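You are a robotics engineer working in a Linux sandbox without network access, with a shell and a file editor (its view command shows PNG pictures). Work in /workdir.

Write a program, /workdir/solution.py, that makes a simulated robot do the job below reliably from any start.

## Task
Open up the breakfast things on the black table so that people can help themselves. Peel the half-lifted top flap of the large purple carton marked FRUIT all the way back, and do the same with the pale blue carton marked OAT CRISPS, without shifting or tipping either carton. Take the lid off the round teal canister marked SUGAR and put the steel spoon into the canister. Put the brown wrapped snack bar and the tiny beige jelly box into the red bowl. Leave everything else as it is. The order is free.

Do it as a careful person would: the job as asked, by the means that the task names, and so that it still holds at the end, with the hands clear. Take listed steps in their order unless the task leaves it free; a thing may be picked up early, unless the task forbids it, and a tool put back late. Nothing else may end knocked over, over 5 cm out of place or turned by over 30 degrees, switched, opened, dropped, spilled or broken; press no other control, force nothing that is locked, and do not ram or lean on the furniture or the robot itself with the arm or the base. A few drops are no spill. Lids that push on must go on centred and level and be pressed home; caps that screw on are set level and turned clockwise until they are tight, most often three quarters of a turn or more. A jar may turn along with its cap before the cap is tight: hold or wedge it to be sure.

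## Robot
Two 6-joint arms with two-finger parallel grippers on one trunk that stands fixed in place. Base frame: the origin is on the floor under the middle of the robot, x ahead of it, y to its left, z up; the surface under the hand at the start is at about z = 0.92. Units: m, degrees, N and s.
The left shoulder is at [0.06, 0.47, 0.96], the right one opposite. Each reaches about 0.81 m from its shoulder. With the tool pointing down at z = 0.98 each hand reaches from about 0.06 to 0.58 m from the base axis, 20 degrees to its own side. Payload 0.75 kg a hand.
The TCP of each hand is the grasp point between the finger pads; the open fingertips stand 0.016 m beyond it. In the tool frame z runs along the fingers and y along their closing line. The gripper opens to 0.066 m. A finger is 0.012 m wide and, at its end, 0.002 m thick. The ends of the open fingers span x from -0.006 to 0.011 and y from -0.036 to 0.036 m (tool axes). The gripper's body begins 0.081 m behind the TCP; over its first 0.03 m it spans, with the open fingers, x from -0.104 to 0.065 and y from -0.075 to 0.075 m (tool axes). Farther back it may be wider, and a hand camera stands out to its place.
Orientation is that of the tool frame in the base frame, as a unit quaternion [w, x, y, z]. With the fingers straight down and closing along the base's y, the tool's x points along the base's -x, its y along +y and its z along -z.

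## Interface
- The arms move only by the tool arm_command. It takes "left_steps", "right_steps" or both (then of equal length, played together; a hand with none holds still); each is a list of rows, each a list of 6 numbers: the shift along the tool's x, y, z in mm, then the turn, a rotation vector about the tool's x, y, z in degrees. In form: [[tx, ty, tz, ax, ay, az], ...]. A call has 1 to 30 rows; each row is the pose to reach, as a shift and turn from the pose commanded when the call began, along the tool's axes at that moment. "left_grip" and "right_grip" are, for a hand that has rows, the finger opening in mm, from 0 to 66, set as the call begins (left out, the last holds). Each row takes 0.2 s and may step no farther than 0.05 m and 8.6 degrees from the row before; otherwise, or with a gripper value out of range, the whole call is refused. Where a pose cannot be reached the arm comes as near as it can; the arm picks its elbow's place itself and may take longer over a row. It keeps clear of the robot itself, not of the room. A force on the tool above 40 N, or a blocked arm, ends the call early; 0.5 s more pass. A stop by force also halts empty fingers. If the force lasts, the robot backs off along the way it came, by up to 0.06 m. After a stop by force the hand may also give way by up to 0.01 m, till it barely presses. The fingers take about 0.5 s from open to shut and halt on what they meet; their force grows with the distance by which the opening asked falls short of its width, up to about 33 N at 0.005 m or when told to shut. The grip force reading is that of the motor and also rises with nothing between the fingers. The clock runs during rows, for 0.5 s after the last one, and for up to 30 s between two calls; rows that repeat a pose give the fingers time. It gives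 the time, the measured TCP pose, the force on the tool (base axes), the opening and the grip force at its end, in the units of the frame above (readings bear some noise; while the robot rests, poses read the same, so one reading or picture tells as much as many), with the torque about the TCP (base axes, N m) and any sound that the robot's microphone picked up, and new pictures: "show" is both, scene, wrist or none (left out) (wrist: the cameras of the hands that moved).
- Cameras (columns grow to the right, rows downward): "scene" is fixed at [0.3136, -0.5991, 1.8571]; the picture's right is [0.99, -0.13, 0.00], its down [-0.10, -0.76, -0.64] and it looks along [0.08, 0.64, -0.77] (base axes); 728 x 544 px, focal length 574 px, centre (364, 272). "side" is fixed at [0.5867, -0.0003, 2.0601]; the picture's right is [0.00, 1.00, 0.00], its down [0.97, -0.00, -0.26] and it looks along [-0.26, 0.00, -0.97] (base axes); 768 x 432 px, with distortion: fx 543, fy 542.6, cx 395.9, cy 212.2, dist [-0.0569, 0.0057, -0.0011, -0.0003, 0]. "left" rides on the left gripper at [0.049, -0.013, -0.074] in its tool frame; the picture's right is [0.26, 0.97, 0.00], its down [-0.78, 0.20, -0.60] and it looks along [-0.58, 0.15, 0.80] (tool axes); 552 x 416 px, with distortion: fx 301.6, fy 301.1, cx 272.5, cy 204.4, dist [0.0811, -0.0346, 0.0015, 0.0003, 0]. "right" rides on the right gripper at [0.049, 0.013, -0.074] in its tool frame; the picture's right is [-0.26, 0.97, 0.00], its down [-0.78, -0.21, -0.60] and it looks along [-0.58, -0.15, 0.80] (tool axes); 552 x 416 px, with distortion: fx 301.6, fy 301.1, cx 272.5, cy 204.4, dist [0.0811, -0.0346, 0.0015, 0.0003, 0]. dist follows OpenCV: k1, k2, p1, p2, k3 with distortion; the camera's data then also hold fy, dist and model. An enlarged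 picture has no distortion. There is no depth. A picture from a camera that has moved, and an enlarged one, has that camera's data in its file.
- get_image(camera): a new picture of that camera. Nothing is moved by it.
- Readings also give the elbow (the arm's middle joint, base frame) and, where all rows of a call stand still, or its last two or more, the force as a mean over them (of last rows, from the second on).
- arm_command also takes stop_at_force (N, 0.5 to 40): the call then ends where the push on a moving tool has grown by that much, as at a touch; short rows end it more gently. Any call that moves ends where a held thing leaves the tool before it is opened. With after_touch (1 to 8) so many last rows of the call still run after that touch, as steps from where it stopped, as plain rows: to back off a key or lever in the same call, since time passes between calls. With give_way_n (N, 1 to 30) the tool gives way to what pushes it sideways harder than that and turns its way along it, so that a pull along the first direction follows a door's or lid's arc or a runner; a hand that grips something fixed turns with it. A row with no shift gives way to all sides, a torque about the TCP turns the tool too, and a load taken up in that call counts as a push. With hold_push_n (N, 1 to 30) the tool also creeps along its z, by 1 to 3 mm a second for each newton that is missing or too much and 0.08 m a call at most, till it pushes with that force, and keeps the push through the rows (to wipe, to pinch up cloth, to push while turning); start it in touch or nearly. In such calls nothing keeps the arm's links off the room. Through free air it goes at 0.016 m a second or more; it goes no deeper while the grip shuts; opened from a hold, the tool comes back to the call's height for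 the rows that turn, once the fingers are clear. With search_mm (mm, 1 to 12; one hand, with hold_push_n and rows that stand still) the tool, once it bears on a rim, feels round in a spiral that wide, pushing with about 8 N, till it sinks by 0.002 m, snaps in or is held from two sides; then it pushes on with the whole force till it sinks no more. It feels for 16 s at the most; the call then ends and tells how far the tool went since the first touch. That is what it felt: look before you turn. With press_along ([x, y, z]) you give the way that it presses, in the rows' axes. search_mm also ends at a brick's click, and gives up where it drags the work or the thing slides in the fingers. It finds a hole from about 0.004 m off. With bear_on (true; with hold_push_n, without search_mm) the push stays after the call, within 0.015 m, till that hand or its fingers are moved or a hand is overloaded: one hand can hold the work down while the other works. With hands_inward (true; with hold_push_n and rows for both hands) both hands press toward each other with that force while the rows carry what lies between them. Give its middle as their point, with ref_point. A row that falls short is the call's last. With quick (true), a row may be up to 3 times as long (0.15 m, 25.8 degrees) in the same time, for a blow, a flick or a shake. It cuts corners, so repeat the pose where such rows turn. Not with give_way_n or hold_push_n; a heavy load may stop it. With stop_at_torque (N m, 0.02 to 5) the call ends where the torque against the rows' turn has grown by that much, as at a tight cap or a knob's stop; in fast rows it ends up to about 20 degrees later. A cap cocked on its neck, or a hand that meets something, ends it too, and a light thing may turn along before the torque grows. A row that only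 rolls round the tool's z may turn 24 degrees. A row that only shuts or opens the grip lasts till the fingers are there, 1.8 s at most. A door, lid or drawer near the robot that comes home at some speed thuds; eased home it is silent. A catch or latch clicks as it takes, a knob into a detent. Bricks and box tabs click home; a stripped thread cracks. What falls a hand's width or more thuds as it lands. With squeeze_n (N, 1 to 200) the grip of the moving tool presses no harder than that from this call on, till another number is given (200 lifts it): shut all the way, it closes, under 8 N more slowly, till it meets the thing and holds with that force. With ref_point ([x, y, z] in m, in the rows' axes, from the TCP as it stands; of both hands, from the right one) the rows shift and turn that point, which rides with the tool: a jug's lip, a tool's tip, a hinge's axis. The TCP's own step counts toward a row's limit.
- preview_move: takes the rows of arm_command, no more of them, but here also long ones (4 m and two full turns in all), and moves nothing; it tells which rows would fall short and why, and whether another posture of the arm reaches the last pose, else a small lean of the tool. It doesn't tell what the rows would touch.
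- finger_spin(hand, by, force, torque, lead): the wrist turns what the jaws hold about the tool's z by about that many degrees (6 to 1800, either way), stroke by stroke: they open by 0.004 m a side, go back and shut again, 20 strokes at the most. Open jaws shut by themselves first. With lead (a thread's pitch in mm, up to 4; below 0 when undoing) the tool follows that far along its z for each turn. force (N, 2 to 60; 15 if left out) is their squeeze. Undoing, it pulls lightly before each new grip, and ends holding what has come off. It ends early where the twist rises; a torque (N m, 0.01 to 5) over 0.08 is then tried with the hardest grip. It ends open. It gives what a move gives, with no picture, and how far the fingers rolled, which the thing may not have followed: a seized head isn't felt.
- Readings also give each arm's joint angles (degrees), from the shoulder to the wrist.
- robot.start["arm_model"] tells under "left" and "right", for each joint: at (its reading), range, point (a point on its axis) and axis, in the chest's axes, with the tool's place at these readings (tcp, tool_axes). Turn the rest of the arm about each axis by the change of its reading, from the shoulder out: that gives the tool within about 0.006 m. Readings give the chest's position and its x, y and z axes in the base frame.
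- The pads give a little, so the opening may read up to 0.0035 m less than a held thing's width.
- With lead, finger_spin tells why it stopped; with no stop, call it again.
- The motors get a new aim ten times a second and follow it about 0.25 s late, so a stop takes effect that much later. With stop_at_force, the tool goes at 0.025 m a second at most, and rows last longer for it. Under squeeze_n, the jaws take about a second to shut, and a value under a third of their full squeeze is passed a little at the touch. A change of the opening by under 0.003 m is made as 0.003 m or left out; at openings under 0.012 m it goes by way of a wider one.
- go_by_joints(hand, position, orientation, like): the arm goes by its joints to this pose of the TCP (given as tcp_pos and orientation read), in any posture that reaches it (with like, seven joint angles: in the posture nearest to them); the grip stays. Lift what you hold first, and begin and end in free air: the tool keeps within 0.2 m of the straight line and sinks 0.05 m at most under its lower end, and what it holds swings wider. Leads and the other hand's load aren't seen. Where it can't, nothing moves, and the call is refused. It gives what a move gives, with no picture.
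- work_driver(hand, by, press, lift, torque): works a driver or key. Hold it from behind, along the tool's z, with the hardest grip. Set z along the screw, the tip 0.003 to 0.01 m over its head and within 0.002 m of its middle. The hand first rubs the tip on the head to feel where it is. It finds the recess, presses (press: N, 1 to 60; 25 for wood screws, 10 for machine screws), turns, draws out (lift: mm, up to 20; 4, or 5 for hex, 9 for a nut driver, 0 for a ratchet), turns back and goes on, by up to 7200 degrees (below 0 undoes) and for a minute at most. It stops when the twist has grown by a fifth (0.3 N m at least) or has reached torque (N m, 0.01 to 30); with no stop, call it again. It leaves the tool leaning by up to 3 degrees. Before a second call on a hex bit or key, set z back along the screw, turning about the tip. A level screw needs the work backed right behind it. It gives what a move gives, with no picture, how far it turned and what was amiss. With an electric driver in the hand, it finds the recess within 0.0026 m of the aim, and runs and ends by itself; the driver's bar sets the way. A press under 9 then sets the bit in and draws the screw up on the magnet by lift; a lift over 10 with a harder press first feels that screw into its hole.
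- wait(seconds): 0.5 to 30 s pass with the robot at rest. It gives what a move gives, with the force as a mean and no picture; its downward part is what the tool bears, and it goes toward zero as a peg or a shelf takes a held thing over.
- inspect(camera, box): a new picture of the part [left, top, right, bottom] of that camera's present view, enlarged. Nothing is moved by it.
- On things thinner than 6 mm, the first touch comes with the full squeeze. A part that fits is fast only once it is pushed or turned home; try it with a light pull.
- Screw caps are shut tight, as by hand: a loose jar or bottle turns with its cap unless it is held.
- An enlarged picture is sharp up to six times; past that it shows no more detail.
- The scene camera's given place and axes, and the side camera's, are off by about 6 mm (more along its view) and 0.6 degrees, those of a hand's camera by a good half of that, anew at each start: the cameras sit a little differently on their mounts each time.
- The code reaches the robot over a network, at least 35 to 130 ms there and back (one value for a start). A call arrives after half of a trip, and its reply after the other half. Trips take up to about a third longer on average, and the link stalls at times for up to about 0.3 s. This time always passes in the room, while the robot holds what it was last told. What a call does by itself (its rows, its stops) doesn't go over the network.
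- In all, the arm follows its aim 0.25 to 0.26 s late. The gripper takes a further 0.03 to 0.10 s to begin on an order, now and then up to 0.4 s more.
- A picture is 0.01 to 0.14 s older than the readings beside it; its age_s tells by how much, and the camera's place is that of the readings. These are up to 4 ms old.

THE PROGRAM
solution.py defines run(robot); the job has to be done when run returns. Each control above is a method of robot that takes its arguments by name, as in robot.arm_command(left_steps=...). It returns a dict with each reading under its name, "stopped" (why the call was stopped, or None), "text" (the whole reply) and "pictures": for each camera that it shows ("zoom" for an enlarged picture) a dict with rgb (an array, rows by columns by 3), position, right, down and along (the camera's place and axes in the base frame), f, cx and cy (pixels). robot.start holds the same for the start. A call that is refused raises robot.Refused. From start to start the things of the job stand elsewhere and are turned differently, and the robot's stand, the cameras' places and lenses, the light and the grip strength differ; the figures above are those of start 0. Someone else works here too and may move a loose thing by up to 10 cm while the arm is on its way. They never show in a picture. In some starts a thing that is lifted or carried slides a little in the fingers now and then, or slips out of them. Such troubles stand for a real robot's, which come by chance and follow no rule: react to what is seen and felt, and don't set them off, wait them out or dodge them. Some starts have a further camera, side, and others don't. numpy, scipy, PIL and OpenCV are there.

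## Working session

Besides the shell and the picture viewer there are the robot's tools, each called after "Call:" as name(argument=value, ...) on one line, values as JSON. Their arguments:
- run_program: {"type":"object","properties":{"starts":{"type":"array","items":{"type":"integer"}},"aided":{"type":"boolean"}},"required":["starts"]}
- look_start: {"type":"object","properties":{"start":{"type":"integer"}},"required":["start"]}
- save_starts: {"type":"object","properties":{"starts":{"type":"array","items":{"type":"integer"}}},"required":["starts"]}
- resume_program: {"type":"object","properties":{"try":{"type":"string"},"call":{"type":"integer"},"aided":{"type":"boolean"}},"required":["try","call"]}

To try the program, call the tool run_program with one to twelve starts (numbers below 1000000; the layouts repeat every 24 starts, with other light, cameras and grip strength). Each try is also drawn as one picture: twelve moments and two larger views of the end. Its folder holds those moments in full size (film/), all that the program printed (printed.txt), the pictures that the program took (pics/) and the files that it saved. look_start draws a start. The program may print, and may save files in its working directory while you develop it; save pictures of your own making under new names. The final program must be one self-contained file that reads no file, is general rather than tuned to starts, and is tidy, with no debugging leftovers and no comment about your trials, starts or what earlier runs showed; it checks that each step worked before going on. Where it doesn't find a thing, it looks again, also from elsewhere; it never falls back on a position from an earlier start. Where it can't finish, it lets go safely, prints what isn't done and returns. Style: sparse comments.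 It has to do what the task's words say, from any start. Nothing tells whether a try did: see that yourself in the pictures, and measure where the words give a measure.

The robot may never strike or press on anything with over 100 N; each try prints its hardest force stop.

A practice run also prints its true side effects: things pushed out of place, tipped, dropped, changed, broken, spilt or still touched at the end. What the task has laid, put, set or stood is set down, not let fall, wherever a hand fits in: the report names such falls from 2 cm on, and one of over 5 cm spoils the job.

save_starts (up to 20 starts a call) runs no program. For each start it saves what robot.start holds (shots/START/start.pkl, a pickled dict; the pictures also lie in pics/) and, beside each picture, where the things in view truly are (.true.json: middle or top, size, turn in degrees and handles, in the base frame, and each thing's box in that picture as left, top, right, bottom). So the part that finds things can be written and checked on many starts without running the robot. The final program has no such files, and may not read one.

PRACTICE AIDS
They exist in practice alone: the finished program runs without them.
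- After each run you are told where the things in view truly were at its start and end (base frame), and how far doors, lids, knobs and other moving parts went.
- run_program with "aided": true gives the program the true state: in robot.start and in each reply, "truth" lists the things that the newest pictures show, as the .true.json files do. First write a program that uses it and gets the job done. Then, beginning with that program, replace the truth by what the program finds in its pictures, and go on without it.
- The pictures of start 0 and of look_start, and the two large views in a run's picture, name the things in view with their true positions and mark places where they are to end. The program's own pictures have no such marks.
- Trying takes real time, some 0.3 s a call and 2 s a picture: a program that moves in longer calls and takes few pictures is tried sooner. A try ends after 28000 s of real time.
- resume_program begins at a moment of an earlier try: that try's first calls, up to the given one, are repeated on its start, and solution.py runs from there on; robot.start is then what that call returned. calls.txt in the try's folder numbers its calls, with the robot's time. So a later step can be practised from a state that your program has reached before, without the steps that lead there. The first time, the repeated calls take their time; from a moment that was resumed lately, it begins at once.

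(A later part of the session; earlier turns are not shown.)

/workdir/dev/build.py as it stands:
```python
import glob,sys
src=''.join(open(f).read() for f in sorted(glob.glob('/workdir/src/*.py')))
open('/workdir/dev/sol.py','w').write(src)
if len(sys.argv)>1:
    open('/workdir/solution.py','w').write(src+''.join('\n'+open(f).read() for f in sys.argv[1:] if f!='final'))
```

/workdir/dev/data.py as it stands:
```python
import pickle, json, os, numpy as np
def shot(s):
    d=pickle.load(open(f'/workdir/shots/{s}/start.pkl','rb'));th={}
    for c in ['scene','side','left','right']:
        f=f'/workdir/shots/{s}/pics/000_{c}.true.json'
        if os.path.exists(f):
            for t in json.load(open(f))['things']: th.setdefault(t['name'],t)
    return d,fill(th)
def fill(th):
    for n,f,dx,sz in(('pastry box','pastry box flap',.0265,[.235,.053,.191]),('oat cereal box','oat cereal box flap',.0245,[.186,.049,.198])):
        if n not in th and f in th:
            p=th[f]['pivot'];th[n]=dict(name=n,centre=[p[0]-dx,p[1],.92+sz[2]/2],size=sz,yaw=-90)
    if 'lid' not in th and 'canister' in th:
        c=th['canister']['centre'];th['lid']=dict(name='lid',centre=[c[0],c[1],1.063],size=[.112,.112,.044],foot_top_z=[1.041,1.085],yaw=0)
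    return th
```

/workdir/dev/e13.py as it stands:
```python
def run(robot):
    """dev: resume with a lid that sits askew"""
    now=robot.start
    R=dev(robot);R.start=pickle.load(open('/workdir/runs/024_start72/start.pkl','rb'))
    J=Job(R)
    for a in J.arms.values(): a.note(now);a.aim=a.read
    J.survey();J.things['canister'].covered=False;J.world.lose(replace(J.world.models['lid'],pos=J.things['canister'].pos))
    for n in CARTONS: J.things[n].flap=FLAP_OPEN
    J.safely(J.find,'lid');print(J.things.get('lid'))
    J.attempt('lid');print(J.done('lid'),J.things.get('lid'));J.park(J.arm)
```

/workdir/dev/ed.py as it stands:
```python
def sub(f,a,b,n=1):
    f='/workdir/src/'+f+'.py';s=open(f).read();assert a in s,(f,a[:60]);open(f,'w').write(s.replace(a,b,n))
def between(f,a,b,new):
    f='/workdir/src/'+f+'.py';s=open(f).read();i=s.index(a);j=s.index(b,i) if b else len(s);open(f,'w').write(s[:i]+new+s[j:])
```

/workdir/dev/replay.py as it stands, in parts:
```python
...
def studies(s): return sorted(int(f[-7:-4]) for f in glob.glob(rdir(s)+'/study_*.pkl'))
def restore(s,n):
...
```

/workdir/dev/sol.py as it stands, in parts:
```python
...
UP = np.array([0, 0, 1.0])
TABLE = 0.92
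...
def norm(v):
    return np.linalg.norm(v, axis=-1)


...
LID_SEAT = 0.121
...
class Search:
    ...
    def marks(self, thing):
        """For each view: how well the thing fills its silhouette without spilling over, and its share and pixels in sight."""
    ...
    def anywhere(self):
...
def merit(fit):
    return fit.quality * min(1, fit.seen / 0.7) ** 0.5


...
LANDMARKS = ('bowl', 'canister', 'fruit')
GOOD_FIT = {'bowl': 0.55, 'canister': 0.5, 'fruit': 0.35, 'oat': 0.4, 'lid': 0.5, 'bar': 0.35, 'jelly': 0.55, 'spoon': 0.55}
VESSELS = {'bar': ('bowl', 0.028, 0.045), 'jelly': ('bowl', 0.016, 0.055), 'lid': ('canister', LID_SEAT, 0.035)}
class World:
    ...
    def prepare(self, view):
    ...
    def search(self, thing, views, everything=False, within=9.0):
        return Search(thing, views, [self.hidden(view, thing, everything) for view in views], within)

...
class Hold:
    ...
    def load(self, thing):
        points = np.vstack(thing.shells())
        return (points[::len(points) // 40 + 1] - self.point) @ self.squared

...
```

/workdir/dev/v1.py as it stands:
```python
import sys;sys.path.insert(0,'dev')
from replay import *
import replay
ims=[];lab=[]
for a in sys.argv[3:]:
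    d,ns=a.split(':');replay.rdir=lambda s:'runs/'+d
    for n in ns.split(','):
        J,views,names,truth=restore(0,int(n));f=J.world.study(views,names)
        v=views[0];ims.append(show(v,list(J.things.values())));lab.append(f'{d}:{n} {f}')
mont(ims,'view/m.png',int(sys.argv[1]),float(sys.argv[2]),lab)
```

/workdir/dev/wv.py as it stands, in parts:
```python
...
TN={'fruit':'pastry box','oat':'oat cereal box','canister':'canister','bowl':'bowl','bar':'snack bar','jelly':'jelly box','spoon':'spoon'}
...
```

```bash
cd /workdir && python3 dev/build.py final >/dev/null; cat dev/replay.py | head -40; cat > dev/t_disc.py <<'E'
"""t_disc.py name RUN:n -> what discover sees"""
import sys;sys.path.insert(0,'/workdir/dev')
from replay import *
import replay
for a in sys.argv[2:]:
  d,ns=a.split(':');replay.rdir=lambda s:'runs/'+d;name=sys.argv[1]
  for n in ns.split(','):
    J,views,names,truth=restore(0,int(n));W=J.world
    for v in views: W.prepare(v)
    T=truth[TN.get(name,name)];last=W.things.get(name,W.models[name])
    vessel,height,play=VESSELS[name]
    for model,radius in ((replace(last,pos=np.r_[last.pos[:2],TABLE],inside=''),9),(replace(last,pos=W.things[vessel].pos+UP*height,inside=vessel),play)):
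        S=W.search(model,views,True,radius);fit=S.anywhere()
        print(n,model.inside,np.round((fit.pos[:2]-T['centre'][:2])*1000),'q%.2f seen%.2f'%(fit.quality,fit.seen),S.marks(fit).round(2)[:,:2].tolist())
    t=replace(model,pos=np.r_[T['centre'][:2],model.pos[2]]);print('   at truth',S.marks(t).round(2)[:,:2].tolist())
E
OMP_NUM_THREADS=1 python3 dev/t_disc.py lid 026_start72:32,47,62 024_start72:360 024_start75:273; python3 dev/v1.py 3 0.7 026_start72:32
```

```text
from wv import *
import glob
class Fake:
    def get_image(s,camera): return dict(pictures={camera:s.pic})
def rdir(s): return sorted(glob.glob(f'/workdir/runs/*_start{s}'))[-1]
def studies(s): return sorted(int(f[-7:-4]) for f in glob.glob(rdir(s)+'/study_*.pkl'))
def restore(s,n):
    d=rdir(s);r=Fake();r.start=pickle.load(open(d+'/start.pkl','rb'));J=Job(r);W=J.world
    st,raws,names,truth=pickle.load(open(d+'/study_%03d.pkl'%n,'rb'))
    W.things.update({k:Thing(**{a:b for a,b in v.items() if a in Thing.__dataclass_fields__}) for k,v in st['things'].items()});W.aligned=st['aligned']
    keep=np.arange(len(W.cov)) if len(W.cov)==len(st['cov']) else np.r_[0:9,15:24,30:len(W.cov)]
    W.cov[np.ix_(keep,keep)],W.pending[keep]=st['cov'],st['pending']
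    for k,c in W.cameras.items(): c.error[:len(st['err'][k])]=st['err'][k]
    for k,a in W.arms.items(): a.error[12:]=st['lens'][k]
    views=[]
    for name,pic,arms in raws:
        r.pic=pic
        for h,(rd,op,ld) in arms.items(): W.arms[h].read,W.arms[h].opening,W.arms[h].load=rd,op,ld
        views.append(W.snap(name))
    return J,views,names,truth
if __name__=='__main__':
    ims=[];lab=[]
    for a in sys.argv[3:]:
        s,ns=a.split(':') if ':' in a else (a,None)
        for n in ([int(x) for x in ns.split(',')] if ns else studies(s)[1:]):
            J,views,names,truth=restore(s,n);f=J.world.study(views,names)
            for v in views: ims.append(show(v,[J.things[k] for k in names if k in J.things]));lab.append(f'{s}:{n} {f}')
    mont(ims,'view/m.png',int(sys.argv[1]),float(sys.argv[2]),lab)Traceback (most recent call last):
  File "/workdir/dev/t_disc.py", line 8, in <module>
    J,views,names,truth=restore(0,int(n));W=J.world
                        ~~~~~~~^^^^^^^^^^
  File "/workdir/dev/replay.py", line 8, in restore
    d=rdir(s);r=Fake();r.start=pickle.load(open(d+'/start.pkl','rb'));J=Job(r);W=J.world
                                                                        ~~~^^^
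  File "/workdir/dev/sol.py", line 1316, in __init__
    self.robot, self.world = robot, World(robot)
                                    ~~~~~^^^^^^^
  File "/workdir/dev/sol.py", line 869, in __init__
    self.arms = {name: Arm(robot, name, self.things) for name in ('left', 'right')}
                       ~~~^^^^^^^^^^^^^^^^^^^^^^^^^^
  File "/workdir/dev/sol.py", line 599, in __init__
    view = View(start['pictures'][name])
                ~~~~~~~~~~~~~~~~~^^^^^^
KeyError: 'left'
Traceback (most recent call last):
  File "/workdir/dev/v1.py", line 8, in <module>
    J,views,names,truth=restore(0,int(n));f=J.world.study(views,names)
                        ~~~~~~~^^^^^^^^^^
  File "/workdir/dev/replay.py", line 8, in restore
    d=rdir(s);r=Fake();r.start=pickle.load(open(d+'/start.pkl','rb'));J=Job(r);W=J.world
                                                                        ~~~^^^
  File "/workdir/dev/sol.py", line 1316, in __init__
    self.robot, self.world = robot, World(robot)
                                    ~~~~~^^^^^^^
  File "/workdir/dev/sol.py", line 869, in __init__
    self.arms = {name: Arm(robot, name, self.things) for name in ('left', 'right')}
                       ~~~^^^^^^^^^^^^^^^^^^^^^^^^^^
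  File "/workdir/dev/sol.py", line 599, in __init__
    view = View(start['pictures'][name])
                ~~~~~~~~~~~~~~~~~^^^^^^
KeyError: 'left'
```

```bash
cd /workdir && cp runs/024_start72/start.pkl runs/026_start72/start.pkl; OMP_NUM_THREADS=1 python3 dev/t_disc.py lid 026_start72:32,47,62 024_start72:360 024_start75:273; python3 dev/v1.py 3 0.7 026_start72:32
```

```text
32  [-83. 149.] q0.26 seen0.05 [[0.13, 0.04], [0.43, 0.05]]
32 canister [-0.  1.] q0.47 seen1.00 [[0.44, 0.63], [0.5, 1.0]]
   at truth [[0.44, 0.62], [0.5, 1.0]]
47  [  -1. -194.] q0.30 seen0.07 [[0.0, 0.0], [0.0, 0.0], [0.28, 0.07], [0.35, 0.04], [0.0, 0.0], [0.0, 0.0], [0.0, 0.0]]
47 canister [4. 5.] q0.49 seen1.00 [[0.49, 1.0], [0.45, 0.7], [0.4, 0.77], [0.48, 0.89], [0.0, 0.0], [0.58, 1.0], [0.51, 1.0]]
   at truth [[0.49, 1.0], [0.37, 0.73], [0.34, 0.72], [0.38, 0.86], [0.0, 0.0], [0.59, 1.0], [0.45, 0.97]]
62  [ 67. 283.] q0.01 seen0.27 [[0.0, 0.27], [0.0, 0.0], [0.0, 0.0], [0.0, 0.0], [0.0, 0.0], [0.0, 0.0], [0.02, 0.2]]
62 canister [ 3. -7.] q0.44 seen1.00 [[0.44, 1.0], [0.63, 0.38], [0.0, 0.0], [0.0, 0.0], [0.21, 0.43], [0.0, 0.0], [0.0, 0.0]]
   at truth [[0.49, 1.0], [0.71, 0.32], [0.0, 0.0], [0.0, 0.0], [0.34, 0.43], [0.0, 0.0], [0.0, 0.0]]
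360  [ 73. -35.] q0.66 seen0.16 [[0.68, 0.16], [0.0, 0.04]]
360 canister [3. 1.] q0.64 seen1.00 [[0.71, 0.96], [0.5, 1.0]]
   at truth [[0.74, 0.97], [0.5, 1.0]]
273  [13.  8.] q0.00 seen0.00 [[0.0, 0.0], [0.0, 0.0]]
273 canister [2. 2.] q0.67 seen0.82 [[0.78, 0.77], [0.4, 0.82]]
   at truth [[0.79, 0.78], [0.43, 0.84]]
```

```bash
cd /workdir && cat > dev/t_lidon.py <<'E'
"""quality of the 'lid on the canister' hypothesis, open against covered"""
import sys;sys.path.insert(0,'/workdir/dev')
from replay import *
import replay
from multiprocessing import Pool
def one(d):
    replay.rdir=lambda s:d;out=[]
    for n in studies(0):
        st,raws,names,truth=pickle.load(open(d+'/study_%03d.pkl'%n,'rb'))
        if 'canister' not in st['things'] or not({'lid','canister','spoon'}&set(names)) or 'lid' not in truth: continue
        L,C=np.array(truth['lid']['centre']),np.array(truth['canister']['centre'])
        on=norm((L-C)[:2])<0.03 and L[2]<1.08
        if not on and L[2]>0.96: continue
        J,views,names,truth=restore(0,n);W=J.world
        for v in views: W.prepare(v)
        W.things['canister'].covered=False
        fit=W.search(replace(W.models['lid'],pos=W.things['canister'].pos+UP*LID_SEAT,inside='canister'),views,True,0.035).anywhere()
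        if fit.seen>0.45: out.append((on,round(merit(fit),2),d[-11:],n))
    return out
if __name__=='__main__':
    R=sum(Pool(2).map(one,[d for g in sys.argv[1:] for d in sorted(glob.glob('/workdir/runs/'+g))]),[])
    for on in (True,False):
        q=sorted(r[1:] for r in R if r[0]==on);print(on,len(q),np.percentile([x[0] for x in q],[0,5,25,50,75,95,100]).round(2),q[:4] if on else q[-4:])
E
OMP_NUM_THREADS=1 python3 dev/t_lidon.py '023_*' '024_*' '025_*'
```

```text
True 121 [0.4  0.46 0.56 0.62 0.7  0.76 0.89] [(np.float64(0.4), '024_start75', 88), (np.float64(0.43), '024_start75', 300), (np.float64(0.43), '024_start75', 318), (np.float64(0.44), '024_start72', 426)]
False 43 [-0.1  -0.09  0.03  0.12  0.17  0.24  0.36] [(np.float64(0.24), '024_start75', 471), (np.float64(0.24), '024_start75', 583), (np.float64(0.3), '025_start82', 91), (np.float64(0.36), '025_start72', 92)]
```

```bash
cd /workdir && python3 - <<'E'
import sys;sys.path.insert(0,'/workdir/dev')
from ed import *
sub('g_world',"'lid': 0.5, 'bar'","'lid': 0.35, 'bar'")
E
python3 dev/build.py dev/rec.py dev/e13.py
```

```text
(no output)
```

Call:
resume_program(try="024_start72", call=358, aided=true)

```text
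start 72: the program ran to its end; ended at 580 s after 80 calls; force stops 0; side effects: none; picture: runs/027_start72/film.png
truly, at the start (base frame, m): pastry box flap middle [0.552, 0.208, 1.13], turned to 39.6 degrees (shut 0.0, open 170.0); oat cereal box flap middle [0.552, -0.042, 1.135], turned to 39.8 degrees (shut 0.0, open 170.0); canister middle [0.386, 0.162, 0.987], turned 76.0 degrees; spoon middle [0.343, 0.324, 0.929], turned 164.0 degrees; snack bar middle [0.341, -0.225, 0.931], turned 60.0 degrees; bowl middle [0.364, -0.055, 0.946], turned 172.0 degrees; jelly box middle [0.565, -0.3, 0.945], turned -176.0 degrees; lid middle [0.386, 0.162, 1.063], turned 76.0 degrees; sponge middle [0.57, -0.495, 0.936]; pastry pack middle [0.539, 0.262, 0.994], turned -90.0 degrees; raisin box middle [0.347, -0.788, 0.987], turned 0.0 degrees; camera power brick middle [0.595, 0.385, 0.935], turned -90.0 degrees; pastry box middle [0.55, 0.208, 1.015], turned -90.0 degrees; shortbread box middle [0.583, -0.675, 0.957], turned -87.0 degrees; can of soup middle [0.478, -0.79, 0.975], turned -70.0 degrees; right table drawer middle [0.425, -0.58, 0.781], slid to 0.0 (shut 0.0, open 0.33)
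truly, at the end (base frame, m): pastry box flap middle [0.607, 0.208, 1.117], turned to 170.0 degrees (shut 0.0, open 170.0); oat cereal box flap middle [0.602, -0.042, 1.124], turned to 170.0 degrees (shut 0.0, open 170.0); canister middle [0.386, 0.162, 0.987], turned 76.0 degrees; spoon middle [0.343, 0.324, 0.929], turned 164.0 degrees; snack bar middle [0.37, -0.061, 0.962], turned 64.0 degrees; bowl middle [0.368, -0.056, 0.946], turned 174.0 degrees; jelly box middle [0.34, -0.045, 0.952], turned -111.0 degrees; lid middle [0.412, 0.391, 0.945], turned 103.0 degrees; sponge middle [0.57, -0.495, 0.936]; pastry pack middle [0.539, 0.262, 0.994], turned -90.0 degrees; raisin box middle [0.347, -0.788, 0.987], turned 0.0 degrees; pastry pack middle [0.561, 0.262, 0.994], turned -90.0 degrees; camera power brick middle [0.595, 0.385, 0.935], turned -90.0 degrees; pastry box middle [0.55, 0.208, 1.015], turned -90.0 degrees; shortbread box middle [0.583, -0.675, 0.957], turned -87.0 degrees; camera mains cord middle [0.416, 0.474, 0.761]
truly, parts that move: pastry box flap turns from 0 (shut) to 170 (open) degrees: 39.6 at the start, 39.6 to 170 on the way, 170 at the end; oat cereal box flap turns from 0 (shut) to 170 (open) degrees: 39.8 at the start, 39.8 to 170 on the way, 170 at the end; right table drawer slides from 0 (shut) to 330 (open) mm: 0 at the start, 0 to 0 on the way, 0 at the end; left table drawer slides from 0 (shut) to 330 (open) mm: 0 at the start, 0 to 0 on the way, 0 at the end
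Thing(name='lid', pos=array([0.37772038, 0.15425435, 1.041     ]), yaw=np.float64(-0.310238771809161), size=(), flap=np.float64(0.6981317007977318), covered=True, with_spoon=False, inside='canister', quality=np.float64(0.46365881026356665), seen=np.float64(1.0))
True Thing(name='lid', pos=array([0.41441441, 0.38882444, 0.92      ]), yaw=np.float64(-0.06683995393975936), size=(), flap=np.float64(0.6981317007977318), covered=True, with_spoon=False, inside='', quality=np.float64(0.46365881026356665), seen=np.float64(1.0))
```

```bash
cd /workdir && python3 dev/build.py final && OMP_NUM_THREADS=1 python3 dev/dry.py 2>&1 | awk '{print $NF}' | sort | uniq -c; grep -n "open(\|pickle\|truth\|TEST" solution.py; md5sum solution.py; cp solution.py dev/final_v1.py
```

```text
     24 done.
f4e60a1be20357a2995b3793ed4bed12  solution.py
```

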